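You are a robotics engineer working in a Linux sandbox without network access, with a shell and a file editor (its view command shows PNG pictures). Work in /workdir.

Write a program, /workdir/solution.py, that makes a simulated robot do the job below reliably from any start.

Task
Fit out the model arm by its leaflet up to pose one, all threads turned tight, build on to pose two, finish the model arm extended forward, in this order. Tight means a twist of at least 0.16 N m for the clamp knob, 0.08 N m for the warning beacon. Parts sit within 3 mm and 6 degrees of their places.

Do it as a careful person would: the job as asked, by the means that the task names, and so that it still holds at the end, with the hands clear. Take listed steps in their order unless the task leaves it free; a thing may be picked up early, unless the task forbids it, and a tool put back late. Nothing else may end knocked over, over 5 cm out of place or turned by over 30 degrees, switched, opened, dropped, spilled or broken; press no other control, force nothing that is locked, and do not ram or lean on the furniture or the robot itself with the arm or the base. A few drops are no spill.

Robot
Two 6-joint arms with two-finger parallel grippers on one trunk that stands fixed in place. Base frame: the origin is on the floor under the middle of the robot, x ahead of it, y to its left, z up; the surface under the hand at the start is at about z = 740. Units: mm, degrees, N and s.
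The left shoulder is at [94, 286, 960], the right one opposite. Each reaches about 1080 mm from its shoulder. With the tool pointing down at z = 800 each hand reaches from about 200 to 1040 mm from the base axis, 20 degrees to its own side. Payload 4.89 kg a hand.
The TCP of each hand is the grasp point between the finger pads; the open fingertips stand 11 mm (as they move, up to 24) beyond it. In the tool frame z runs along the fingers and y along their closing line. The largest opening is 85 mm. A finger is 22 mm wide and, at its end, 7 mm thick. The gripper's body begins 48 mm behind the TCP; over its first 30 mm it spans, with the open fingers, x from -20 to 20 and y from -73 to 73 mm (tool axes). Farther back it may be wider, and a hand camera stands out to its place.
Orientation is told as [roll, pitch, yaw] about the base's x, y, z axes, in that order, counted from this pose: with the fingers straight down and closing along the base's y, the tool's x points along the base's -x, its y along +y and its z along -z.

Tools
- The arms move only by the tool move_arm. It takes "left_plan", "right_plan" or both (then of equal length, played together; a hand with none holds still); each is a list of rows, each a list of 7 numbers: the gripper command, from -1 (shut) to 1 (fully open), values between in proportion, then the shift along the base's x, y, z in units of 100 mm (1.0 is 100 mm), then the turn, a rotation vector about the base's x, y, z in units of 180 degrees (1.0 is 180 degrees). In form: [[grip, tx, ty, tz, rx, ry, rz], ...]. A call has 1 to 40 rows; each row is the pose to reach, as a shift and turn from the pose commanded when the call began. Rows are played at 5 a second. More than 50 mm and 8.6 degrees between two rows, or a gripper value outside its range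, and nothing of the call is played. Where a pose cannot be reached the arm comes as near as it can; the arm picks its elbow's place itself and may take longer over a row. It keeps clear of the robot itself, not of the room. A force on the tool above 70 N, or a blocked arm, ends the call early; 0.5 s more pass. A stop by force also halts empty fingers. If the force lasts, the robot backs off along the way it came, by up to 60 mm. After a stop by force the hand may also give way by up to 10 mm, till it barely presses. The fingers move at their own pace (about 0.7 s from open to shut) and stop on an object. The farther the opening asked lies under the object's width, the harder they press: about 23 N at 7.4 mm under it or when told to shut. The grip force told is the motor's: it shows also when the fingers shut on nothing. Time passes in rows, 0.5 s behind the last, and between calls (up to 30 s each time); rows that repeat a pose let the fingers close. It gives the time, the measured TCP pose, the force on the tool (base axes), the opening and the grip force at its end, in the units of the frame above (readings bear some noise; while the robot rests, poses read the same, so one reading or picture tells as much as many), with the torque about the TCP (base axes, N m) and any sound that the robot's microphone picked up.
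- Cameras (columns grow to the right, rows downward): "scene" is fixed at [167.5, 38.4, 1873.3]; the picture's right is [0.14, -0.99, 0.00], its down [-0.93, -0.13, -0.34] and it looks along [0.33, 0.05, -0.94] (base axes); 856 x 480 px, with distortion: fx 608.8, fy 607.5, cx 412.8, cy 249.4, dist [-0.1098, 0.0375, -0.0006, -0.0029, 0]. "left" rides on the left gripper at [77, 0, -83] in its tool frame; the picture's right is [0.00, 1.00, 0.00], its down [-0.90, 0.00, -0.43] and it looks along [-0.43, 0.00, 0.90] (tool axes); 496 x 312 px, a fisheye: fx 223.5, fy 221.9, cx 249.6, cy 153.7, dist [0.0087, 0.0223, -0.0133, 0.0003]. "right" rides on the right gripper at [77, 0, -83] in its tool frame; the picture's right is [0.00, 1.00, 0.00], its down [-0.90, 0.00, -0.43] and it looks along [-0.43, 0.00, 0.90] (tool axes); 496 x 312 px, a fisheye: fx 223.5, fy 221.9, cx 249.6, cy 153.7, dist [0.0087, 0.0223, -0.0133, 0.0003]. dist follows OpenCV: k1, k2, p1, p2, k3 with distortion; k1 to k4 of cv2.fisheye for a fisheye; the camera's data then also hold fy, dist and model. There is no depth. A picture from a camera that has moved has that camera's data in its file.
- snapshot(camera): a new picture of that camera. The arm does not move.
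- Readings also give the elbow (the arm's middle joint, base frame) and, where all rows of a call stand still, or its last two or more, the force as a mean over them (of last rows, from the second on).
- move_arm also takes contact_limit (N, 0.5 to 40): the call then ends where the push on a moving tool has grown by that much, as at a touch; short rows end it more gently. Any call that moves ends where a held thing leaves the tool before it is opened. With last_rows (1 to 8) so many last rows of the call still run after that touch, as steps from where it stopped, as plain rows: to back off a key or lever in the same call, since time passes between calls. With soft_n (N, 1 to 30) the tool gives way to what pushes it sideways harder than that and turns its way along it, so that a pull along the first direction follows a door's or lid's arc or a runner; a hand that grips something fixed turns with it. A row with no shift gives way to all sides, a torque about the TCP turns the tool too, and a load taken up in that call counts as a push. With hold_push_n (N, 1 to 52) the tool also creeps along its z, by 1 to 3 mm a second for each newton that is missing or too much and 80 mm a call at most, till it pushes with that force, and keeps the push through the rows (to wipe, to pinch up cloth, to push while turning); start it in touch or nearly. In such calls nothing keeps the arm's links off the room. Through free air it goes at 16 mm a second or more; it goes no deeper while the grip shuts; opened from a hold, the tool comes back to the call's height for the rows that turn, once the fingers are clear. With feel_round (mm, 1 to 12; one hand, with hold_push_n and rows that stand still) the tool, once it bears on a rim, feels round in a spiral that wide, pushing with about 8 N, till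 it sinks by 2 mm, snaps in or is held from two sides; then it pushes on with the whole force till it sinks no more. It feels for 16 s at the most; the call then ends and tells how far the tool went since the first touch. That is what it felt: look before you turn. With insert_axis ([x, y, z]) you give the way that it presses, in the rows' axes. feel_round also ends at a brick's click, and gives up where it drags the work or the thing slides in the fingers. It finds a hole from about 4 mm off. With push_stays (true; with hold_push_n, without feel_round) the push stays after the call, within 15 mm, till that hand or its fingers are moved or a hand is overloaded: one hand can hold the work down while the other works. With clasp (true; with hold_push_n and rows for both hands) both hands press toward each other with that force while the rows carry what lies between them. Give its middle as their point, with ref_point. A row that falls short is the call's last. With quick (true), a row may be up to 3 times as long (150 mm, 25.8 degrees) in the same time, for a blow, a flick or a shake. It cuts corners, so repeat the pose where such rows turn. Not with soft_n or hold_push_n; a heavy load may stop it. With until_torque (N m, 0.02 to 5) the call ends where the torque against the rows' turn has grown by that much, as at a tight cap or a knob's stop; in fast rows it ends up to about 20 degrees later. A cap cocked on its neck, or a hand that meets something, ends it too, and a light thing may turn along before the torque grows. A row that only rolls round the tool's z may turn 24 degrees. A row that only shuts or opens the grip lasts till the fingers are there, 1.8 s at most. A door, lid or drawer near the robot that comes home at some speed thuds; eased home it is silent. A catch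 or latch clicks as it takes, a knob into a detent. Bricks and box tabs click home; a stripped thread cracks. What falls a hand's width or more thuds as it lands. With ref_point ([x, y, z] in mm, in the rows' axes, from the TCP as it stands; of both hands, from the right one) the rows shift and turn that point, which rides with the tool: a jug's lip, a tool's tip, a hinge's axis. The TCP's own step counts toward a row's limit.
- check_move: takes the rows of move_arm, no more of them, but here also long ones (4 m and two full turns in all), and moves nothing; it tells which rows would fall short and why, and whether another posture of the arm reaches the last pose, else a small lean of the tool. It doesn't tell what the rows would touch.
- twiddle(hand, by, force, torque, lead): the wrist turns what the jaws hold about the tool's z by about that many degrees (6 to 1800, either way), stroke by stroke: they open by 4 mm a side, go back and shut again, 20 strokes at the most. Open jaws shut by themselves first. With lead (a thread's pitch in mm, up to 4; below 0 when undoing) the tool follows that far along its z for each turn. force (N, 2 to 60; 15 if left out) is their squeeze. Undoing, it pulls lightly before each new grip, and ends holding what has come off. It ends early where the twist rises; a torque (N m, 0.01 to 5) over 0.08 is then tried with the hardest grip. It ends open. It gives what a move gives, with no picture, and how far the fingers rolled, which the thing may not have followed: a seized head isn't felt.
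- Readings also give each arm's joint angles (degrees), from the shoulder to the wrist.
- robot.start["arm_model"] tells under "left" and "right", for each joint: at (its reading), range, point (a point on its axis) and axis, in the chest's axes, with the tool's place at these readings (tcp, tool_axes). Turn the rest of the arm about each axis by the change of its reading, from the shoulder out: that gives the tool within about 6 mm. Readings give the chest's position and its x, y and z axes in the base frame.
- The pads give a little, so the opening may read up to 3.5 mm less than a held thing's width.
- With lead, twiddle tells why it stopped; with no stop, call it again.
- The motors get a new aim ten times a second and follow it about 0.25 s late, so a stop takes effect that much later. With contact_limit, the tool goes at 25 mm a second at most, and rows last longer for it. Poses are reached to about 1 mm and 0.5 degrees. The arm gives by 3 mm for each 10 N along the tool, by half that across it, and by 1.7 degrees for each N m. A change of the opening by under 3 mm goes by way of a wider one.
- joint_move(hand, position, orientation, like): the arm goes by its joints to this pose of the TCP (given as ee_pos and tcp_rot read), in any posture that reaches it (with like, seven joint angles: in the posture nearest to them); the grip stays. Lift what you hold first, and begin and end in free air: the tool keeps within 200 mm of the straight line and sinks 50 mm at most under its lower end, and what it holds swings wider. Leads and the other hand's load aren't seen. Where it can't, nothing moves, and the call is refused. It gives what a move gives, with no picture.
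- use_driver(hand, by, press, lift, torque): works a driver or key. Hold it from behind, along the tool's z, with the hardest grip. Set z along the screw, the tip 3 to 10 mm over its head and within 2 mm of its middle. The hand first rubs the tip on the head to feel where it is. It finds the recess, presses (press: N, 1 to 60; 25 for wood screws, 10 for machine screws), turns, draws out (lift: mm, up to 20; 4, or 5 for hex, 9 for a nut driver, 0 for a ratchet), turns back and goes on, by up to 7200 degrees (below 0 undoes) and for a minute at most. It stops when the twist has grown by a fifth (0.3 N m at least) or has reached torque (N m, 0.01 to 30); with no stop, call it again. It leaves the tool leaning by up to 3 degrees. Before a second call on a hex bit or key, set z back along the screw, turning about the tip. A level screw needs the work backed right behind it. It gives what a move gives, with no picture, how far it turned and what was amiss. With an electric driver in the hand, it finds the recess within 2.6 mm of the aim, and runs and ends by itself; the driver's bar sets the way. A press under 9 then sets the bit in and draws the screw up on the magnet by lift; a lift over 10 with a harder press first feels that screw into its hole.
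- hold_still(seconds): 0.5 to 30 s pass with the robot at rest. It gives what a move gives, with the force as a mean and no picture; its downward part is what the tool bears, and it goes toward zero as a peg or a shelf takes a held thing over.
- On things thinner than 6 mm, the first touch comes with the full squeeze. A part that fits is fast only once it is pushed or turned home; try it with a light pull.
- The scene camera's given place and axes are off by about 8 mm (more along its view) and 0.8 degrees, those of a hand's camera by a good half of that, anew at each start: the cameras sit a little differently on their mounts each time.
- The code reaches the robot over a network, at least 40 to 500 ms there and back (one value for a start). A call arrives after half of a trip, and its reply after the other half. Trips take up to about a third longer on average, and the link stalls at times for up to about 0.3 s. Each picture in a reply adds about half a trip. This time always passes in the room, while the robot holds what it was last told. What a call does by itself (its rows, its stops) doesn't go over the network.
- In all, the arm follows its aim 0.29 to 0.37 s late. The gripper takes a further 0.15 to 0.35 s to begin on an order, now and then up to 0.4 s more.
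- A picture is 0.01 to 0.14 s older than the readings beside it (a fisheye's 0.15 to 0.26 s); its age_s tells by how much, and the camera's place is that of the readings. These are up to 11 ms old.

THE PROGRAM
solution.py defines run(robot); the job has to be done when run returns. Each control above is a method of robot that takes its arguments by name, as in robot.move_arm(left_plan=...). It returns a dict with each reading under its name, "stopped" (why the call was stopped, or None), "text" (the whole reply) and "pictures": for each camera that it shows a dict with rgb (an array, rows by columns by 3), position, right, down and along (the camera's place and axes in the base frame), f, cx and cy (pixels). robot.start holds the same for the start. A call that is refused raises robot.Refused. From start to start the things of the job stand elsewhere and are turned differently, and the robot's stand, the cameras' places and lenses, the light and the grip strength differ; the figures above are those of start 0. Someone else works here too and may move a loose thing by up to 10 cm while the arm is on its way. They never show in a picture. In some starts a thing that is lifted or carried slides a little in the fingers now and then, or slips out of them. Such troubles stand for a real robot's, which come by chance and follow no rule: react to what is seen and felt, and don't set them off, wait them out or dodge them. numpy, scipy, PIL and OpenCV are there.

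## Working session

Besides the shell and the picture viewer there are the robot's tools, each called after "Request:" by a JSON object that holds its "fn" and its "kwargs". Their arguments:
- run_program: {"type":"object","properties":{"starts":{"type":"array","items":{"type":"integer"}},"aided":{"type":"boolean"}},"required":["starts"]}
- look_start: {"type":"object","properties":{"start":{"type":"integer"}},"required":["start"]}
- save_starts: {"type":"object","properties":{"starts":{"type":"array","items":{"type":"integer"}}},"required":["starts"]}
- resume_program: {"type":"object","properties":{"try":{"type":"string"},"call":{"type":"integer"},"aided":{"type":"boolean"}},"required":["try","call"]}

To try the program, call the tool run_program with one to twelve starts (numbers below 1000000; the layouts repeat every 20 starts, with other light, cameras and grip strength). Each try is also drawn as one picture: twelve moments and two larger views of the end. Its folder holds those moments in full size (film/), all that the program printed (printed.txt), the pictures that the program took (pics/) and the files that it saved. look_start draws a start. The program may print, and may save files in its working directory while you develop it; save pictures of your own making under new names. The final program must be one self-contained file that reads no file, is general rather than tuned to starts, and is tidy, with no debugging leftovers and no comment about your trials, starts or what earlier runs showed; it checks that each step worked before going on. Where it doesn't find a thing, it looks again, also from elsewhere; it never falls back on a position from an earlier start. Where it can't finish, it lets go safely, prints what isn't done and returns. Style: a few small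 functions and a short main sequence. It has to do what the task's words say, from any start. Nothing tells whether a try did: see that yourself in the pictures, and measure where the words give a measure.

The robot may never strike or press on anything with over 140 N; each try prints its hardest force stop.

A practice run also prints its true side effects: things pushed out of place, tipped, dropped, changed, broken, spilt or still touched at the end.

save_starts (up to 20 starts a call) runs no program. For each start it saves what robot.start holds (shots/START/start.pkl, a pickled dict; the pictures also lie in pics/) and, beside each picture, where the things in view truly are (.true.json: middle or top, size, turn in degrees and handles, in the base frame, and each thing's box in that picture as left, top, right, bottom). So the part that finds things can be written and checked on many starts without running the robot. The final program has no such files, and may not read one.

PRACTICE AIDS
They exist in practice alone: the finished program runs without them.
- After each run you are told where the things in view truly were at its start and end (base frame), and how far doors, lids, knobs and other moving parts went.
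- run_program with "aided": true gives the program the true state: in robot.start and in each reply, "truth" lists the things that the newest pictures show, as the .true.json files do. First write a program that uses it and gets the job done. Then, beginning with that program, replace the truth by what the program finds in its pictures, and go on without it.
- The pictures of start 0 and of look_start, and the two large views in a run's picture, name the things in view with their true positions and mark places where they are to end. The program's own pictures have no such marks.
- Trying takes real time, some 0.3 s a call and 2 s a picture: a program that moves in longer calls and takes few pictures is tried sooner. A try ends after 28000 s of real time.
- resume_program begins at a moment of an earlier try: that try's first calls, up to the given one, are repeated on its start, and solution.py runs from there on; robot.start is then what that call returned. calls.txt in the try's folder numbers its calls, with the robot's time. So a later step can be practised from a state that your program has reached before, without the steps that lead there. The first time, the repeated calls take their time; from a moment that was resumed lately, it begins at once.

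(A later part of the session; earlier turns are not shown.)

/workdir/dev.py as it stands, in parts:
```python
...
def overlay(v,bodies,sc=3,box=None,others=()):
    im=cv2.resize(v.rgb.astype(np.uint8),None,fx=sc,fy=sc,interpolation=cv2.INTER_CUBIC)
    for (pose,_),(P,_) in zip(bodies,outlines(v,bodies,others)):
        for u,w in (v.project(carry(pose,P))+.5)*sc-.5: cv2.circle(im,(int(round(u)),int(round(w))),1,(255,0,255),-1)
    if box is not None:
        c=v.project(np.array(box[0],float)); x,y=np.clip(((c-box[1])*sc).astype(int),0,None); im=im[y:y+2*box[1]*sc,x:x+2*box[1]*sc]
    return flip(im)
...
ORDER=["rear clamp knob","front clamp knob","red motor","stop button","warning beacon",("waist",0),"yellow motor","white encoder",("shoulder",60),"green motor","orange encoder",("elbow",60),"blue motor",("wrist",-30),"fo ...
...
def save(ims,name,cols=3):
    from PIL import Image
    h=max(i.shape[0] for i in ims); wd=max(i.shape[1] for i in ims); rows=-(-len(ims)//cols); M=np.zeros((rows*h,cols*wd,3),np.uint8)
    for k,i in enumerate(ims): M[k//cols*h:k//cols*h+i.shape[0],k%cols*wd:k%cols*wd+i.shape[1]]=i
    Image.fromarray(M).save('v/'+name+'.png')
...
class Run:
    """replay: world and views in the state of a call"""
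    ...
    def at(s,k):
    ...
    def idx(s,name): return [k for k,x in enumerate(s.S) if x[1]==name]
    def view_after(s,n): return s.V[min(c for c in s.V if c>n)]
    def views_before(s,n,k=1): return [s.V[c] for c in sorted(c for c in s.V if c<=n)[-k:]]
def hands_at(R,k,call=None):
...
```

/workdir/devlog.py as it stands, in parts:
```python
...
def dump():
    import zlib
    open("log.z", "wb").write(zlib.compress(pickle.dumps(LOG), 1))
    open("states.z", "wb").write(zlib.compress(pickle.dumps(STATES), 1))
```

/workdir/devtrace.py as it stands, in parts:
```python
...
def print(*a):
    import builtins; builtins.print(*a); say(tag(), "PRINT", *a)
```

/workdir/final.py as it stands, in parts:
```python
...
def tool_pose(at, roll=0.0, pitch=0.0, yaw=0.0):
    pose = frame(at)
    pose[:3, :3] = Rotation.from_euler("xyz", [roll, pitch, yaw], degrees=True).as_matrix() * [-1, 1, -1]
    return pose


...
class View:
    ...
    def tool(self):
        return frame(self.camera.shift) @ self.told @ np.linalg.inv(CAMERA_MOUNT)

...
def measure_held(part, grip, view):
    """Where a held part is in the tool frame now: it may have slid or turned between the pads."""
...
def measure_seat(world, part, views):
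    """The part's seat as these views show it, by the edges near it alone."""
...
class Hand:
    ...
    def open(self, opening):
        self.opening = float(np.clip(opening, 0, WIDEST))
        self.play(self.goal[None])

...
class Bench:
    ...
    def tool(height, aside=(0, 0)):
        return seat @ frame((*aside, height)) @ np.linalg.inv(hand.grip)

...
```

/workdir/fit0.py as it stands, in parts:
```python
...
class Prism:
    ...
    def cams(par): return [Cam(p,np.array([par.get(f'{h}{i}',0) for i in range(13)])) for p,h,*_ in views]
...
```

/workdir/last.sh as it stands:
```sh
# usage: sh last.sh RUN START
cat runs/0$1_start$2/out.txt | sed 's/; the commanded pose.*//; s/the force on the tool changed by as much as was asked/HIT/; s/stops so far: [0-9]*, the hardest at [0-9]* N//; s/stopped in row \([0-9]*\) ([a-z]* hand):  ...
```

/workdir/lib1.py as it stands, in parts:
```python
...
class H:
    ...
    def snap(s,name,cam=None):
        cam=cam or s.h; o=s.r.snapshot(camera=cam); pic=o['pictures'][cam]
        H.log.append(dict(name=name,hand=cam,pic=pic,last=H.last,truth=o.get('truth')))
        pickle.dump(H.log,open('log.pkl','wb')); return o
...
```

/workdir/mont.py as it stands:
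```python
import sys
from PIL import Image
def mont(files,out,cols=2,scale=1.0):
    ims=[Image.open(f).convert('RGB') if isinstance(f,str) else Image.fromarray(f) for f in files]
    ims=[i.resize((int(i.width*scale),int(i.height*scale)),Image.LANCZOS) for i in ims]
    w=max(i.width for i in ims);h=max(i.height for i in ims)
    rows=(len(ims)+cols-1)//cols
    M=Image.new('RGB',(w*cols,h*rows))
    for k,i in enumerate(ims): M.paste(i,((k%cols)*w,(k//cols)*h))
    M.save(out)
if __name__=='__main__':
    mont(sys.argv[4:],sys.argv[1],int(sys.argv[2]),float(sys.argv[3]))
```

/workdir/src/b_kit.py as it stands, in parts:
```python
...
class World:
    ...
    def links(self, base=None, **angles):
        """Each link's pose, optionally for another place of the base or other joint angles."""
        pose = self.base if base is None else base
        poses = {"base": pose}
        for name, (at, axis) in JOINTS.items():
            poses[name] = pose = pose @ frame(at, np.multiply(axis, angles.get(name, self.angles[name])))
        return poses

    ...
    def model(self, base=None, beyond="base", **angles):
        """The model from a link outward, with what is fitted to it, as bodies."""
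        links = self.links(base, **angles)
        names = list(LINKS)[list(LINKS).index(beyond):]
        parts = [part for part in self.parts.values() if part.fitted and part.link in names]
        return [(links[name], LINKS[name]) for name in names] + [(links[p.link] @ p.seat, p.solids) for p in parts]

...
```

```bash
cd /workdir; sh last.sh 18 1 | cut -c1-125 | awk '/== wrist/{f=1} f' | head -76
```

```text
 522 1185 choose_hold == wrist -30 right [0.66 -0.66 -0.34] [9.55 5.45 34.8]
 535 1215 joints 0.89 [-0.4 61.8 58.4 -35.9] true [-0.3 61.9 58.8 -32.7]
 538 1221 loose True yaw 178 err [0 0.5 0.3] y177 t0
 543 1232 loose True yaw 178 err [0 0.8 0.3] y177 t0
 545 1236 take == force sensor right [0 -40 -2] gap 36.1
 552 1248 seat 2 d [1.6 -1.8 0.4] 3.3
 556 1254 held [-0 48 -90] d [-0 0.3 0] 0.1 err [-0.3 -1.1 -0.1] y68 t88 
 558 1259 r 4.5 rel [-0.1 0.4 8.4] F [0.2 -0.2 -0.8] gap 36.1 r9 HIT
 560 1264 r 4.5 rel [-0.3 -1 6.6] F [0.6 0.1 -1.2] gap 36.1 r14 HIT
 562 1269 r 4.5 rel [2.2 0.5 8.2] F [0.5 -0.9 -1.1] gap 36.1 r11 HIT
 564 1274 r 4.5 rel [0.4 1.4 8] F [-0.1 -0.9 0.4] gap 36.1 r11 HIT
 566 1278 r 4.5 rel [-1.2 1.9 8] F [0.5 -0.3 0] gap 36.1 r11 HIT
 568 1283 r 4.5 rel [-1.2 -0.1 7.9] F [-0.4 -1.8 0.2] gap 36.1 r12 HIT
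 570 1288 r 4.5 rel [-1 -0.5 7.8] F [-0.9 -0.5 0] gap 36.1 r12 HIT
 572 1293 r 4.5 rel [0.8 -0.7 7.8] F [0.1 -0.8 0] gap 36.1 r14 HIT
 574 1297 r 4.5 rel [2.1 -0.3 7.5] F [0 -0.2 0] gap 36.1 r12 HIT
 576 1302 r 4.5 rel [2.4 1.9 7.8] F [0.3 -0.6 -0.7] gap 36.1 r12 HIT
 578 1307 r 4.5 rel [1.3 2.3 7.8] F [0.2 -0.2 -0.3] gap 36.1 r11 HIT
 580 1312 r 4.5 rel [-0.8 1.9 7.7] F [0.4 -0.5 -0.5] gap 36.1 r13 HIT
 582 1316 r 4.5 rel [-1.6 1.4 7.6] F [-0.3 -0.2 0.3] gap 36.1 r10 HIT
 584 1322 r 4.5 rel [-2.3 -1.1 7.6] F [0.6 -1.5 -0.4] gap 36.1 r14 HIT
 586 1326 r 4.5 rel [-2.1 -0.6 7.7] F [0.4 -2.4 0.1] gap 36.1 r10 HIT
 588 1330 r 4.5 rel [-0.8 -2.2 7.4] F [0.3 -1.2 0.5] gap 36.1 r11 HIT
 590 1335 r 4.5 rel [1 -2.6 7.2] F [0.2 -0.7 0] gap 36.1 r11 HIT
 592 1340 r 4.5 rel [2 -0.9 7.4] F [0.6 -0.9 -0.1] gap 36.1 r11 HIT
 594 1343 PRINT Trying again: the force sensor does not go on.
 598 1351 held [-0 -40 0] d [-0 0.4 -0.1] 0.2 err [-0.1 -0.5 0.4] y179 t0 
 600 1358 r 3 rel [-234.5 -82.9 -187] F [0.1 -0.3 0.7] gap 36.1 r9 HIT
 605 1366 loose True yaw 179 err [-0.3 0.2 0.3] y179 t0
 610 1377 loose True yaw 179 err [-0.3 0.1 0.3] y179 t0
 612 1382 take == force sensor right [0 -40 -1] gap 35.9
 619 1393 seat 2 d [2.5 -1 -0.8] 5.0
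 623 1399 held [-0 39 -90] d [0.1 0.3 0.1] -0.1 err [-0.4 -0.8 -0.6] y91 t79 
 625 1404 r 4.5 rel [0.5 0.4 7.7] F [-0.4 -0.8 -0.7] gap 35.9 r9 HIT
 627 1409 r 4.5 rel [-0.3 0.4 8] F [-0.1 -1.3 -0.7] gap 35.9 r12 HIT
 629 1414 r 4.5 rel [1.2 -0.3 7.4] F [-0.9 -1.7 -0.9] gap 35.9 r11 HIT
 631 1418 r 4.5 rel [0.4 1.4 7.6] F [-0.1 -0.4 -0.3] gap 35.9 r10 HIT
 633 1423 r 4.5 rel [-0 0.5 7.5] F [0.5 -1.3 -0.2] gap 35.9 r12 HIT
 635 1427 r 4.5 rel [-1.3 -0.1 7.3] F [0.3 -1.6 -1.1] gap 35.9 r11 HIT
 637 1432 r 4.5 rel [-0.3 -1.2 7.3] F [0.3 -1.4 -0.4] gap 35.9 r11 HIT
 639 1437 r 4.5 rel [0.5 -0.7 7.1] F [1 -0.5 -0.4] gap 35.9 r12 HIT
 641 1442 r 4.5 rel [2.1 0.1 7.2] F [0.6 -1.1 0] gap 35.9 r13 HIT
 643 1447 r 4.5 rel [1.8 0.6 7.3] F [-0.2 -0.3 -1.1] gap 35.9 r12 HIT
 645 1452 r 4.5 rel [0.9 2.4 6.8] F [0.2 -0.9 0.1] gap 35.9 r13 HIT
 647 1456 r 4.5 rel [-0.7 2.2 7] F [-0.2 -0.6 -0.6] gap 35.9 r11 HIT
 649 1461 r 4.5 rel [-1.9 1.7 6.8] F [-0.4 -0.8 -0.3] gap 35.9 r13 HIT
 651 1466 r 4.5 rel [-2.3 0.4 6.8] F [-0.5 -1.2 0.3] gap 35.9 r14 HIT
 653 1472 r 4.5 rel [-2.2 -0.7 6.7] F [-0.9 -1.2 -0.1] gap 35.9 r14 HIT
 655 1476 r 4.5 rel [-0.9 -2.6 6.4] F [-0.3 -1.3 -0.8] gap 35.9 r13 HIT
 657 1482 r 4.5 rel [1.4 -1.8 6.3] F [0 -0.8 -0.6] gap 35.9 r14 HIT
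 659 1486 r 4.5 rel [1.4 -1.3 6] F [-0.1 -0.8 -0.9] gap 35.9 r12 HIT
 661 1489 PRINT Trying again: the force sensor does not go on.
 664 1496 held [0 -40 -0] d [-0.1 0.4 -0.1] 0.4 err [-0.5 -0.3 0.7] y180 t0 
 666 1504 r 3 rel [-234.9 -56 -198.1] F [0.3 0 -0.3] gap 35.9 r9 HIT
 671 1512 loose True yaw -179 err [-0.5 0.3 0.3] y-180 t0
 676 1523 loose True yaw -179 err [-0.6 0.5 0.3] y-180 t0
 678 1527 take == force sensor right [0 -40 1] gap 36.2
 685 1539 seat 2 d [2.5 -4 -1.9] 5.0
 689 1544 held [-0 39 -90] d [0.2 0.4 0.3] -0.2 err [0 -1.3 0.1] y85 t79 
 691 1550 r 4.5 rel [-0.1 1 7.7] F [0.6 -0.6 -0.6] gap 36.2 r12 HIT
 693 1555 r 4.5 rel [0.2 -0.2 7.5] F [0.6 -1 -0.7] gap 36.2 r10 HIT
 695 1560 r 4.5 rel [0.8 0.2 7.2] F [0.9 -1 0.6] gap 36.2 r13 HIT
 697 1564 r 4.5 rel [0.8 0.9 7.3] F [-0.6 -1.7 -0.2] gap 36.2 r11 HIT
 699 1569 r 4.5 rel [-0.4 1.3 7.1] F [-0.5 -1 -1.1] gap 36.2 r13 HIT
 701 1574 r 4.5 rel [-1.3 -0.4 6.7] F [-0.5 -1 -0.3] gap 36.2 r12 HIT
 703 1579 r 4.5 rel [-0.6 -0.6 6.8] F [-0.1 -1.1 -0.7] gap 36.2 r11 HIT
 705 1584 r 4.5 rel [0.5 -1.8 6.4] F [0.5 -1.9 0] gap 36.2 r14 HIT
 707 1589 r 4.5 rel [2.8 -0.3 6.5] F [0.6 -0.3 0.3] gap 36.2 r14 HIT
 709 1594 r 4.5 rel [1.2 1.9 6.3] F [0.3 -0.9 -0.7] gap 36.2 r14 HIT
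 711 1599 r 4.5 rel [0.5 2 6] F [0.7 -0.4 -0.6] gap 36.2 r13 HIT
 713 1604 r 4.5 rel [-0 2.1 5.8] F [-0.7 -0.8 -1.8] gap 36.2 r13 HIT
 715 1610 r 4.5 rel [-2.2 1.6 5.8] F [0.4 -1.4 0.1] gap 36.2 r14 HIT
 717 1615 r 4.5 rel [-1.6 -0.3 5.7] F [0 0.3 0] gap 36.2 r14 HIT
 719 1620 r 4.5 rel [-1.3 -2.4 5.7] F [-0.2 -0.7 -0.3] gap 36.2 r14 HIT
 721 1625 r 4.5 rel [-0.1 -1.7 5.2] F [0 -0.7 -0.1] gap 36.2 r13 HIT
 722 1628 r 8 rel [0.4 -1.4 0.7] F [0 -5.8 0.6] gap 36.2 
```

```bash
cd /workdir; cat > t12.py <<'E'
from dev import *
R=Run(18,1); ims=[]
k=[k for k in R.idx('measure_joints') if R.S[k][0]==535][0]; w,s=R.at(k); V=R.views_before(535,2)
w.angles=dict(waist=-.3,shoulder=61.9,elbow=58.8,wrist=-32.7)
for v in V+R.views_before(552,2):
    c=w.links()['wrist']@(15,0,22,1)
    ims.append(overlay(v,w.model(),6,(c[:3],50)))
save(ims,'enc',2)
E
python3 t12.py; for r in 17 18; do for d in runs/0${r}_start*; do grep -A1 "== wrist" $d/out.txt | tail -1 | sed 's/  */ /g' | cut -c1-110; done; done
```

```text
 593 1106 measure_joints 0.90 [ -0.2 61.1 58.2 -33. ] true [ -0.1 61. 58.2 -31.2]
 706 1276 measure_joints 0.80 [ -0.3 61.2 55.2 -31.9] true [ -0.3 61.1 55.6 -32.1]
 773 1350 measure_joints 0.80 [ -0. 61.2 57.1 -32. ] true [ -0.1 60.9 57.8 -32.3]
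 688 1242 measure_joints 0.84 [ -0.8 62.9 59.3 -34.6] true [ -0.7 62.7 59.8 -31.5]
 556 1082 measure_joints 0.89 [ -0.8 61. 57.6 -32.9] true [ -0.7 61. 57.7 -31.2]
 535 1215 measure_joints 0.89 [ -0.4 61.8 58.4 -35.9] true [ -0.3 61.9 58.8 -32.7]
 542 1071 measure_joints 0.86 [ -0.4 59.7 57.5 -30.9] true [ -0.4 59.6 57.8 -30.6]
 500 1218 measure_joints 0.86 [ -0.1 60.4 57.4 -33.4] true [ 0. 60.4 57.6 -30.9]
 517 1087 measure_joints 0.88 [ -0.6 61.2 58.9 -34.2] true [ -0.6 61.1 59.1 -32.8]
 573 1195 measure_joints 0.88 [ -0.1 59.8 58.7 -33.6] true [ 0. 59.6 59. -33.3]
 549 1109 measure_joints 0.87 [ -0.2 59.8 58.4 -32.1] true [ -0.2 59.6 58.9 -31.1]
```

View /workdir/v/enc.png

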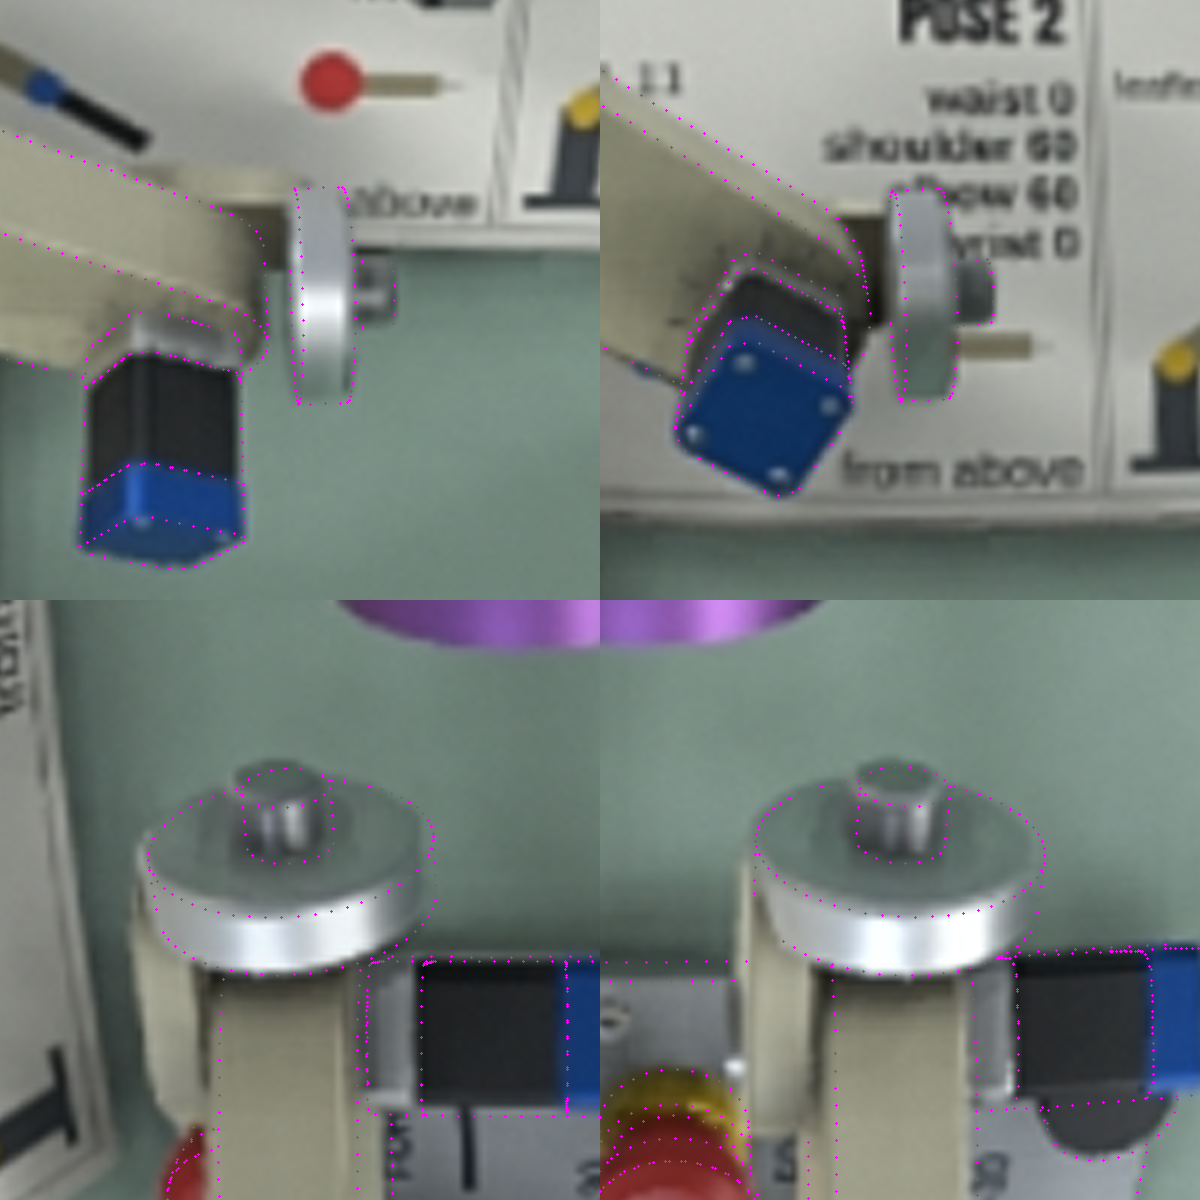

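```bash
cd /workdir; cat > t12.py <<'E'
from dev import *
import re,collections
from multiprocessing import Pool
def job(a):
    run,st=a; R=Run(run,st); out=[]
    for k in R.idx('sight_seat'):
        w,H,h=hands_at(R,k) if run>17 else (*R.at(k),None)
        if run<=17: s=H; hd=s['hands'][s['cur']]; p=w.parts[hd['held']]; g=hd['grip']; side=s['cur']; bias=hd['bias']
        else: p=h.held; g=h.grip; side=h.side; bias=h.bias
        n=R.S[k][0]; nxt=[x for x in R.S[k+1:] if x[1]=='check_held']
        if not nxt: continue
        m=nxt[0][0]; V=[R.V[c] for c in sorted(R.V) if n<c<=m]
        end=[x[0] for x in R.S[k+1:] if x[1] in('measure_joints','free_hand')]
        if not end: continue
        sn=[i for i in range(m,end[0]) if 'snap' in R.L[i][2].get('text','')]
        if not sn or len(V)!=2: continue
        for v in V: v.load=[(v.tool@g,p.solids)]
        seat=measure_seat(w,p,V); vh=R.view_after(m); g2=measure_held(p,g,vh)
        bias=np.array(vh.last[side+'_ee_pos'])-(vh.tool[:3,3]-vh.camera.shift)
        o=R.L[sn[0]][2]; T=tool_pose(np.array(o[side+'_ee_pos'])-bias+R.cams[side].shift,*o[side+'_tcp_rot'])
        out.append((p.name,run,st,(T@g2-seat)[:3,3],(T@g-seat)[:3,3],(T@g2-w.seat(p))[:3,3],o[side+'_wrist_force']))
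    return out
if __name__=='__main__':
    with Pool(2) as P: O=sum(P.map(job,[(17,s) for s in(0,2,4,6)]+[(18,s) for s in(0,1,7,8,11,12,13)]),[])
    pickle.dump(O,open('/tmp/snap.pkl','wb'))
    for nm in ORDER:
        A=[o for o in O if o[0]==nm and not(o[1]==17 and 'enc' in nm and 0)]
        if A:
            f=lambda i:f"{np.mean([a[i] for a in A],0).round(1)} +-{np.std([a[i] for a in A],0).round(1)}"
            print(f"{nm:15s} n{len(A)} sighted {f(3)} | nominal grip {f(4)} | unsighted {f(5)}")
E
OMP_NUM_THREADS=1 python3 t12.py
```

```text
red motor       n11 sighted [ 0.2 -0.2 -0. ] +-[0.3 0.5 0.3] | nominal grip [ 0.2 -0.  -0.3] +-[0.3 0.5 0.4] | unsighted [ 0.3 -0.1  0.1] +-[0.2 0.6 0.3]
stop button     n11 sighted [ 0.2 -0.4  0.6] +-[0.3 0.3 0.5] | nominal grip [ 0.3 -0.4  0.5] +-[0.4 0.3 0.5] | unsighted [ 0.1 -0.3  0.6] +-[0.2 0.4 0.4]
yellow motor    n11 sighted [-0.  0.  0.] +-[0.3 0.3 0.3] | nominal grip [-0.4  0.1  0.2] +-[0.4 0.3 0.3] | unsighted [-0.1  0.1  0.1] +-[0.3 0.2 0.3]
white encoder   n11 sighted [ 0.1 -0.1 -0.4] +-[0.5 0.3 0.7] | nominal grip [ 0.  -0.1 -0.5] +-[0.5 0.3 0.8] | unsighted [-0.   0.1 -0.6] +-[0.5 0.3 0.8]
green motor     n11 sighted [-0.3 -0.2 -0.1] +-[0.2 0.3 0.3] | nominal grip [-0.5 -0.2 -0.1] +-[0.3 0.3 0.4] | unsighted [0.4 0.1 0. ] +-[0.5 0.2 0.4]
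orange encoder  n10 sighted [ 0.2 -0.3 -0.2] +-[0.5 0.3 0.7] | nominal grip [ 0.1 -0.3 -0.3] +-[0.6 0.3 0.7] | unsighted [ 0.4 -0.3 -0.1] +-[0.9 0.8 0.7]
blue motor      n11 sighted [ 1.8 -0.1 -0.4] +-[1.  0.3 0.3] | nominal grip [ 1.7 -0.1 -0.4] +-[1.  0.3 0.3] | unsighted [ 1.6  0.2 -0.2] +-[0.9 0.4 0.4]
force sensor    n9 sighted [ 0.2 -0.5 -0.2] +-[0.3 0.3 0.5] | nominal grip [ 0.4 -0.6 -0.1] +-[0.3 0.3 0.6] | unsighted [ 0.2 -0.2 -0.5] +-[0.5 0.2 0.7]
model hand      n8 sighted [-0.2 -0.4  0.1] +-[0.4 0.4 0.4] | nominal grip [-0.  -0.4  0.2] +-[0.4 0.6 0.5] | unsighted [-0.1 -0.6 -0.8] +-[0.5 0.4 0.8]
```

```bash
cd /workdir; ls; wc -l src/*.py; cat src/a_geometry.py src/b_kit.py
```

```text
ba.py
basepar.pkl
basepar2.pkl
build.sh
dev.py
devlog.py
devtrace.py
exp.py
final.py
fit0.py
fitbase.py
fitparts.py
geo0.py
last.sh
lib0.py
lib1.py
main.py
mk.sh
mont.py
off0.pkl
pics
runs
shots
solution.py
src
src_016
src_017
start0
t.py
t10.py
t11.py
t12.py
t2.py
t3.py
t4.py
t5.py
t6.py
t7.py
t8.py
t9.py
v
  160 src/a_geometry.py
  208 src/b_kit.py
  101 src/c_arm.py
  111 src/d_seeing.py
  137 src/d_spot.py
  223 src/d_tfit.py
  159 src/e_hand.py
  143 src/f_plan.py
  339 src/g_job.py
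 1581 total
"""Fit out the model arm by its leaflet and its pose card. Units: mm, degrees, N."""
import copy
import functools
import itertools

import cv2
import numpy as np
from scipy.optimize import linear_sum_assignment
from scipy.spatial.transform import Rotation, Slerp


class Trouble(Exception):
    """A step did not work out."""


# ---------------------------------------------------------------- geometry

def frame(at=(0, 0, 0), turn=(0, 0, 0)):
    """A rigid transform from a position and a rotation vector."""
    pose = np.eye(4)
    pose[:3, :3] = cv2.Rodrigues(np.radians(np.array(turn, float)))[0]
    pose[:3, 3] = at
    return pose


def spin(angle):
    return frame(turn=(0, 0, angle))


def carry(pose, points):
    """Points of a frame (or of a stack of frames), told in the outer frame."""
    return np.asarray(points, float) @ np.swapaxes(pose[..., :3, :3], -1, -2) + pose[..., None, :3, 3]


def shifted(poses, offsets):
    """The poses, moved by the offsets without turning."""
    offsets = np.asarray(offsets, float)
    moves = np.zeros(offsets.shape[:-1] + (4, 4))
    moves[..., :3, 3] = offsets
    return poses + moves


def backed(poses, distance):
    """Tool poses, drawn back along the fingers."""
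    return poses @ frame((0, 0, -distance))


def unit(vectors):
    return vectors / (np.linalg.norm(vectors, axis=-1, keepdims=True) + 1e-12)


def turn_between(start, end):
    return Rotation.from_matrix(end[..., :3, :3] @ np.swapaxes(start[..., :3, :3], -1, -2)).as_rotvec(degrees=True)


def angle_between(start, end):
    return np.linalg.norm(turn_between(start, end), axis=-1)


def distance_between(start, end):
    return np.linalg.norm((end - start)[..., :3, 3], axis=-1)


def steps_between(start, end):
    """The shift and the turn from one pose to another, as six numbers."""
    return np.concatenate([(end - start)[..., :3, 3], turn_between(start, end)], -1)


def stepped(pose, step):
    return frame(pose[:3, 3] + step[:3], step[3:]) @ frame(-pose[:3, 3]) @ pose


def grid(*axes):
    """Every combination of the values along the axes."""
    return np.array(list(itertools.product(*axes)), float)


def tool_pose(at, roll=0.0, pitch=0.0, yaw=0.0):
    pose = frame(at)
    pose[:3, :3] = Rotation.from_euler("xyz", [roll, pitch, yaw], degrees=True).as_matrix() * [-1, 1, -1]
    return pose


def circle(radius, corners=32):
    angles = np.arange(corners) * 2 * np.pi / corners
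    return radius * np.c_[np.cos(angles), np.sin(angles)]


def oblong(length, width, chamfer=0.0):
    a, b = length / 2, width / 2
    half = [(a, chamfer - b), (a, b - chamfer), (a - chamfer, b), (chamfer - a, b)] if chamfer else [(a, -b), (a, b)]
    return np.r_[half, np.negative(half)]


def link_shape(near_radius, far_radius, length):
    arc = circle(1)[:17]
    return np.r_[far_radius * arc + (0, length), -near_radius * arc]


class Prism:
    """A convex solid: a polygon drawn from z = low to z = high, scaled by taper on the way."""

    def __init__(self, polygon, low, high, colour=None, pose=np.eye(4), taper=1.0):
        n = len(polygon)
        this = np.arange(n)
        after = (this + 1) % n
        self.colour = colour
        self.skin = min(0.15, (high - low) / 4)
        self.corners = carry(pose, np.r_[np.c_[polygon, np.full(n, low)], np.c_[polygon * taper, np.full(n, high)]])
        foot = self.corners[this]
        sides = unit(np.cross(self.corners[after] - foot, self.corners[this + n] - foot))
        self.normals = np.r_[sides, [-pose[:3, 2], pose[:3, 2]]]
        self.offsets = (self.normals * self.corners[np.r_[this, 0, n]]).sum(1)
        self.edges = np.r_[np.c_[this, after], np.c_[this, after] + n, np.c_[after, after + n]]
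        self.faces = np.r_[np.c_[this, np.full(n, n)], np.c_[this, np.full(n, n + 1)], np.c_[this, after]]
        self.sharp = self.normals[self.faces].prod(1).sum(1) < 0.5
        self.middle = self.corners.mean(0)
        self.radius = np.linalg.norm(self.corners - self.middle, axis=1).max()

    def distance(self, points):
        """At most the true distance of each point; below zero inside."""
        return (points @ self.normals.T - self.offsets).max(-1)

    def entry(self, eye, points):
        """What share of the way from the eye to each point lies before this solid; infinite where it is missed."""
        rate = (points - eye) @ self.normals.T
        meet = (self.offsets - self.skin - self.normals @ eye) / np.where(rate == 0, 1e-9, rate)
        enter = np.where(rate < 0, meet, -np.inf).max(1)
        leave = np.where(rate >= 0, meet, np.inf).min(1)
        return np.where((enter < leave) & (leave > 0), enter, np.inf)

    def outline(self, eye, spacing):
        """Points along the edges that show to the eye, and the edges' directions."""
        facing = (self.normals @ eye > self.offsets)[self.faces]
        shown = (facing[:, 0] != facing[:, 1]) | (facing.all(1) & self.sharp)
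        starts, ends = self.corners[self.edges[shown].T]
        marks = np.r_[0, np.cumsum(np.linalg.norm(ends - starts, axis=1))]
        along = np.arange(spacing / 2, marks[-1], spacing)
        edge = np.searchsorted(marks, along) - 1
        directions = unit(ends - starts)[edge]
        return starts[edge] + directions * (along - marks[edge])[:, None], directions


def entries(bodies, eye, points):
    """Prism.entry for each solid of the bodies, which are pairs of a pose and its solids; row 0 is for no solid."""
    shares = np.full((1 + sum(len(solids) for _, solids in bodies), len(points)), np.inf)
    rows = iter(shares[1:])
    for pose, solids in bodies:
        local = carry(np.linalg.inv(pose), np.r_[[eye], points])
        rays = unit(local[1:] - local[0])
        for solid, row in zip(solids, rows):
            towards = solid.middle - local[0]
            near = towards @ towards - (rays @ towards) ** 2 < solid.radius ** 2
            if near.any():
                row[near] = solid.entry(local[0], local[1:][near])
    return shares


def hidden(bodies, eye, points):
    return entries(bodies, eye, points).min(0) < 1
# ---------------------------------------------------------------- the kit

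ACROSS = np.array([[0, 0, 1, 0], [1, 0, 0, 0], [0, 1, 0, 0], [0, 0, 0, 1.0]])  # z along a hinge, y along its link
FRONT = (0, -90, 0)  # turns z out of a link's front face


def motor(width, chamfer, colour, length=34, shaft=0, peg=0):
    shape = oblong(width, width, chamfer)
    solids = [Prism(shape, 0, 7, "steel"), Prism(shape, 7, length - 8.5, "black"),
              Prism(shape, length - 8.5, length, colour)]
    solids += [Prism(oblong(shaft, shaft), -10, 0, "steel")] if shaft else []
    return solids + ([Prism(circle(peg), length, length + 8, "steel")] if peg else [])


def model_hand():
    solids = [Prism(oblong(41.5, 25.5), 0, 23, "black")]
    for side in (-1, 1):
        solids += [Prism(oblong(12, 16), 23, 28, "steel", frame((13 * side, 0, 0))),
                   Prism(oblong(6, 11.5), 28, 46, "steel", frame((11 * side, 0, 0)))]
    return solids


def socket(face, height, ring, width):
    pose = frame((0, 0, height)) @ ACROSS
    return [Prism(shape, face - 0.05, face, "steel", pose) for shape in (circle(ring), oblong(width, width))]


# Each link's solids. The base's origin is on the table under the waist; forward is its -y.
LINKS = {
    "base": [Prism(oblong(130, 270), 0, 7.6, "grey", frame((0, 25, 0))),
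             Prism(circle(32), 8, 46, "black"),
             Prism(oblong(38, 88), 8, 27.5, "black", frame((0, 44, 0))),
             Prism(oblong(10, 10), 28, 38, "steel", frame((0, 66, 0))),
             Prism(circle(12), 8, 20, "black", frame((25, 128, 0))),
             Prism(circle(4.2), 20, 29.5, "steel", frame((25, 128, 0))),
             Prism(circle(16), 8, 20, "yellow", frame((43, -72, 0))),
             Prism(circle(4.6), 20, 28, "black", frame((43, -72, 0))),
             Prism(circle(4), 8, 20, None, frame((-46, 138, 0))),
             Prism(circle(4), 8, 20, None, frame((-46, -88, 0)))],
    "waist": [Prism(circle(36), 46, 58, "beige"),
              Prism(circle(26), -34, -17, "beige", frame((0, 0, 90)) @ ACROSS),
              Prism(oblong(10, 40), 58, 90, None, frame((-22, 0, 0)))] + socket(-34, 90, 15, 12),
    "shoulder": [Prism(link_shape(24.7, 21.9, 90), -15, 5, "beige", ACROSS)] + socket(-15, 90, 12.8, 10),
    "elbow": [Prism(link_shape(20.5, 17, 85), 6.2, 23.6, "beige", ACROSS)] + socket(6.2, 85, 9.7, 8),
    "wrist": [Prism(circle(18), 22, 30, "steel", frame((15, 0, 0))),
              Prism(circle(5.5), 30, 37.7, "steel", frame((15, 0, 0))),
              Prism(link_shape(14, 12, 14), 25, 33, None, ACROSS)],
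}
# Each joint's place on the link before it, and its axis.
JOINTS = {"waist": ((0, 0, 0), (0, 0, 1)), "shoulder": ((0, 0, 90), (1, 0, 0)),
          "elbow": ((0, 0, 90), (1, 0, 0)), "wrist": ((0, 0, 85), (1, 0, 0))}
TRUNK = [Prism(oblong(340, 1000), 0, 1000)]
CELL = 4.0  # of the map of the table
START_POSE = {"waist": -30.0, "shoulder": 0.0, "elbow": 0.0, "wrist": 0.0}


class Part:
    """A loose part. Its origin is the middle of the face that it sits on; it goes home along -z."""

    def __init__(self, name, solids, colour, middle, folds, link, seat, depth, torque=None, tilts=(0, 90, 180)):
        self.name, self.solids, self.colour = name, solids, colour
        self.middle = middle  # the height at which it is gripped
        self.folds = folds  # how many turns about z look alike; 0 if all do
        self.link, self.seat = link, seat
        self.depth = depth  # how far it slides or screws till it is home
        self.torque = torque  # the twist that makes a threaded part tight
        self.corners = np.concatenate([solid.corners for solid in solids])
        self.centre = (self.corners.min(0) + self.corners.max(0)) / 2
        self.round = len(solids[0].corners) > 16
        # The ways that it can lie on a table, the usual one first.
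        turns = [frame(turn=(0, tilt, 0)) for tilt in tilts] + [frame(turn=(90, 0, 0))] * (folds == 2)
        self.rests = [self.resting(turn, 0.0) for turn in turns]
        self.pose = None  # while it is loose, if it is known
        self.fitted = False
        self.perched = False  # on its seat, but not fast
        self.dropped = False  # so that it may lie any way up
        self.not_at = []  # where a close look didn't show it

    def width(self, direction=(0, 1, 0)):
        return np.ptp(self.corners @ np.transpose(direction), axis=0)

    def alike(self):
        """The turns about z that leave the part's shape as it is."""
        return np.array([spin(angle) for angle in range(0, 360, 360 // self.folds if self.folds else 15)])

    def foot(self, pose):
        return carry(pose, self.corners)[:, 2].min()

    def resting(self, pose, floor):
        """The pose, lowered or raised till the part lies on the floor."""
        return frame((0, 0, floor - self.foot(pose))) @ pose


def make_parts():
    knob = [Prism(circle(14), 0, 20, "black")]
    stop = [Prism(circle(13), 0, 12, "red"), Prism(circle(16.8), 12, 19, "red"),
            Prism(circle(16.8), 19, 24, "red", taper=0.65)]
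    beacon = [Prism(circle(14.2), 0, 14.5, "black"), Prism(circle(13.5), 14.5, 34, "orange"),
              Prism(circle(13.5), 34, 41, "orange", taper=0.6)]
    sensor = [Prism(circle(17.9), 0, 16, "purple"), Prism(oblong(10, 10), 16, 24, "steel")]
    lying = (90, 180, 0)
    parts = [
        Part("rear clamp knob", knob, "black", 14, 0, "base", frame((-46, 138, 8)), 12, torque=0.22),
        Part("front clamp knob", knob, "black", 14, 0, "base", frame((-46, -88, 8)), 12, torque=0.22),
        Part("red motor", motor(35, 4, "red", 36), "red", 18, 4, "base", frame((0, 66, 28)), 10),
        Part("stop button", stop, "red", 15, 0, "base", frame((43, -72, 20)), 8, tilts=(0, 75, 180)),
        Part("warning beacon", beacon, "orange", 21, 0, "base", frame((25, 128, 20)), 8.5, torque=0.13),
        Part("yellow motor", motor(35, 4, "yellow", shaft=10.2, peg=5), "yellow", 24, 4,
             "waist", frame((-34, 0, 90), FRONT), 10, tilts=lying),
        Part("white encoder", [Prism(circle(16), 0, 14.5, "light")], "light", 8, 0,
             "waist", frame((-68, 0, 90), FRONT), 8),
        Part("green motor", motor(28, 3.2, "green", shaft=8.2, peg=5), "green", 24, 4,
             "shoulder", frame((-15, 0, 90), FRONT), 10, tilts=lying),
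        Part("orange encoder", [Prism(circle(13), 0, 14.5, "orange")], "orange", 8, 0,
             "shoulder", frame((-49, 0, 90), FRONT), 8),
        Part("blue motor", motor(20, 2.5, "blue", shaft=6.3), "blue", 27, 4,
             "elbow", frame((6, 0, 85), FRONT), 10, tilts=lying),
        Part("force sensor", sensor, "purple", 8, 4, "wrist", frame((15, 0, 30)), 8, tilts=(0, 90, 150, 180)),
        Part("model hand", model_hand(), "black", 12, 2, "wrist", frame((15, 0, 46)), 8),
    ]
    return {part.name: part for part in parts}


class World:
    """What is known of the bench: the model, its parts and whatever else stands there."""

    def __init__(self, table):
        self.base = frame((0, 0, table))
        self.angles = dict(START_POSE)
        self.parts = make_parts()
        self.apart = np.full((1, 1), 1000.0)  # for each cell of the table, how far it is from any clutter

    @property
    def table(self):
        return self.base[2, 3]

    def links(self, base=None, **angles):
        """Each link's pose, optionally for another place of the base or other joint angles."""
        pose = self.base if base is None else base
        poses = {"base": pose}
        for name, (at, axis) in JOINTS.items():
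            poses[name] = pose = pose @ frame(at, np.multiply(axis, angles.get(name, self.angles[name])))
        return poses

    def seat(self, part):
        return self.links()[part.link] @ part.seat

    def model(self, base=None, beyond="base", **angles):
        """The model from a link outward, with what is fitted to it, as bodies."""
        links = self.links(base, **angles)
        names = list(LINKS)[list(LINKS).index(beyond):]
        parts = [part for part in self.parts.values() if part.fitted and part.link in names]
        return [(links[name], LINKS[name]) for name in names] + [(links[p.link] @ p.seat, p.solids) for p in parts]

    def loose(self):
        return [part for part in self.parts.values() if not part.fitted]

    def bodies(self, but=None, **angles):
        loose = [(part.pose, part.solids) for part in self.loose() if part.pose is not None and part is not but]
        return self.model(**angles) + loose + [(np.eye(4), TRUNK)]

    def in_the_lane(self):
        """The loose parts that the model would hang over when it reaches forward."""
        known = [part for part in self.loose() if part.pose is not None and not part.perched]
        places = [carry(np.linalg.inv(self.base) @ part.pose, [part.centre])[0] for part in known]
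        return [part for part, (x, y, _) in zip(known, places) if abs(x) < 85 and -295 < y < 0]

    def free_spot(self, part):
        """A roomy place on the table in front of the model."""
        spots = carry(self.base, [(x, y, 0) for x in range(-280, -130, 20) for y in range(-200, 201, 20)])
        others = [other.pose[:3, 3] for other in self.loose() if other is not part and other.pose is not None]
        apart = np.linalg.norm(spots[:, None] - [*others, self.base[:3, 3]], axis=2).min(1)
        return spots[np.argmax(np.minimum(apart, 130) - 0.1 * np.linalg.norm(spots - spots.mean(0), axis=1))]

    def floor(self, point):
        """The height of what a thing at this place lies on: the table or the base's plate."""
        local = carry(np.linalg.inv(self.base), [point]) * (1, 1, 0) + (0, 0, 4)
        return self.table + 8.0 * (LINKS["base"][0].distance(local)[0] < 0)

    def from_clutter(self, points):
        cells = np.rint((points[..., :2] + (0, 900)) / CELL).astype(int).clip(0, np.subtract(self.apart.shape, 1))
        return self.apart[cells[..., 0], cells[..., 1]]

    def is_free(self, point):
        """Whether a loose part may lie there: on the bench round the model, not in clutter or in the model itself."""
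        local = carry(np.linalg.inv(self.base), [point])
        return (point[0] > 200 and np.linalg.norm(local) < 640 and self.from_clutter(point) > 0
                and min(solid.distance(local * (1, 1, 0) + (0, 0, 14))[0] for solid in LINKS["base"]) > 5)

    def room(self, balls, bodies):
        """How much room each ball has, up to 30 mm. Clutter is taken to rise steeply, like a leaning card."""
        centres, radii = balls[..., :3].reshape(-1, 3), balls[..., 3].ravel()
        heights = centres[:, 2] - self.table
        over_clutter = np.maximum(0.9 * self.from_clutter(centres) + 0.42 * heights, heights - 290)
        left = np.minimum(np.minimum(heights, over_clutter) - radii, 30.0)
        for pose, solids in bodies:
            middles = carry(pose, [solid.middle for solid in solids])
            reach = max(np.linalg.norm(middle - middles[0]) + solid.radius for middle, solid in zip(middles, solids))
            near = np.flatnonzero(np.linalg.norm(centres - middles[0], axis=1) - radii < reach + left)
            local = carry(np.linalg.inv(pose), centres[near])
            for solid in solids:
                beyond = np.linalg.norm(local - solid.middle, axis=1) - solid.radius - radii[near]
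                close = beyond < left[near]
                gaps = np.maximum(solid.distance(local[close]) - radii[near[close]], beyond[close])
                left[near[close]] = np.minimum(left[near[close]], gaps)
        return left.reshape(balls.shape[:-1])
```

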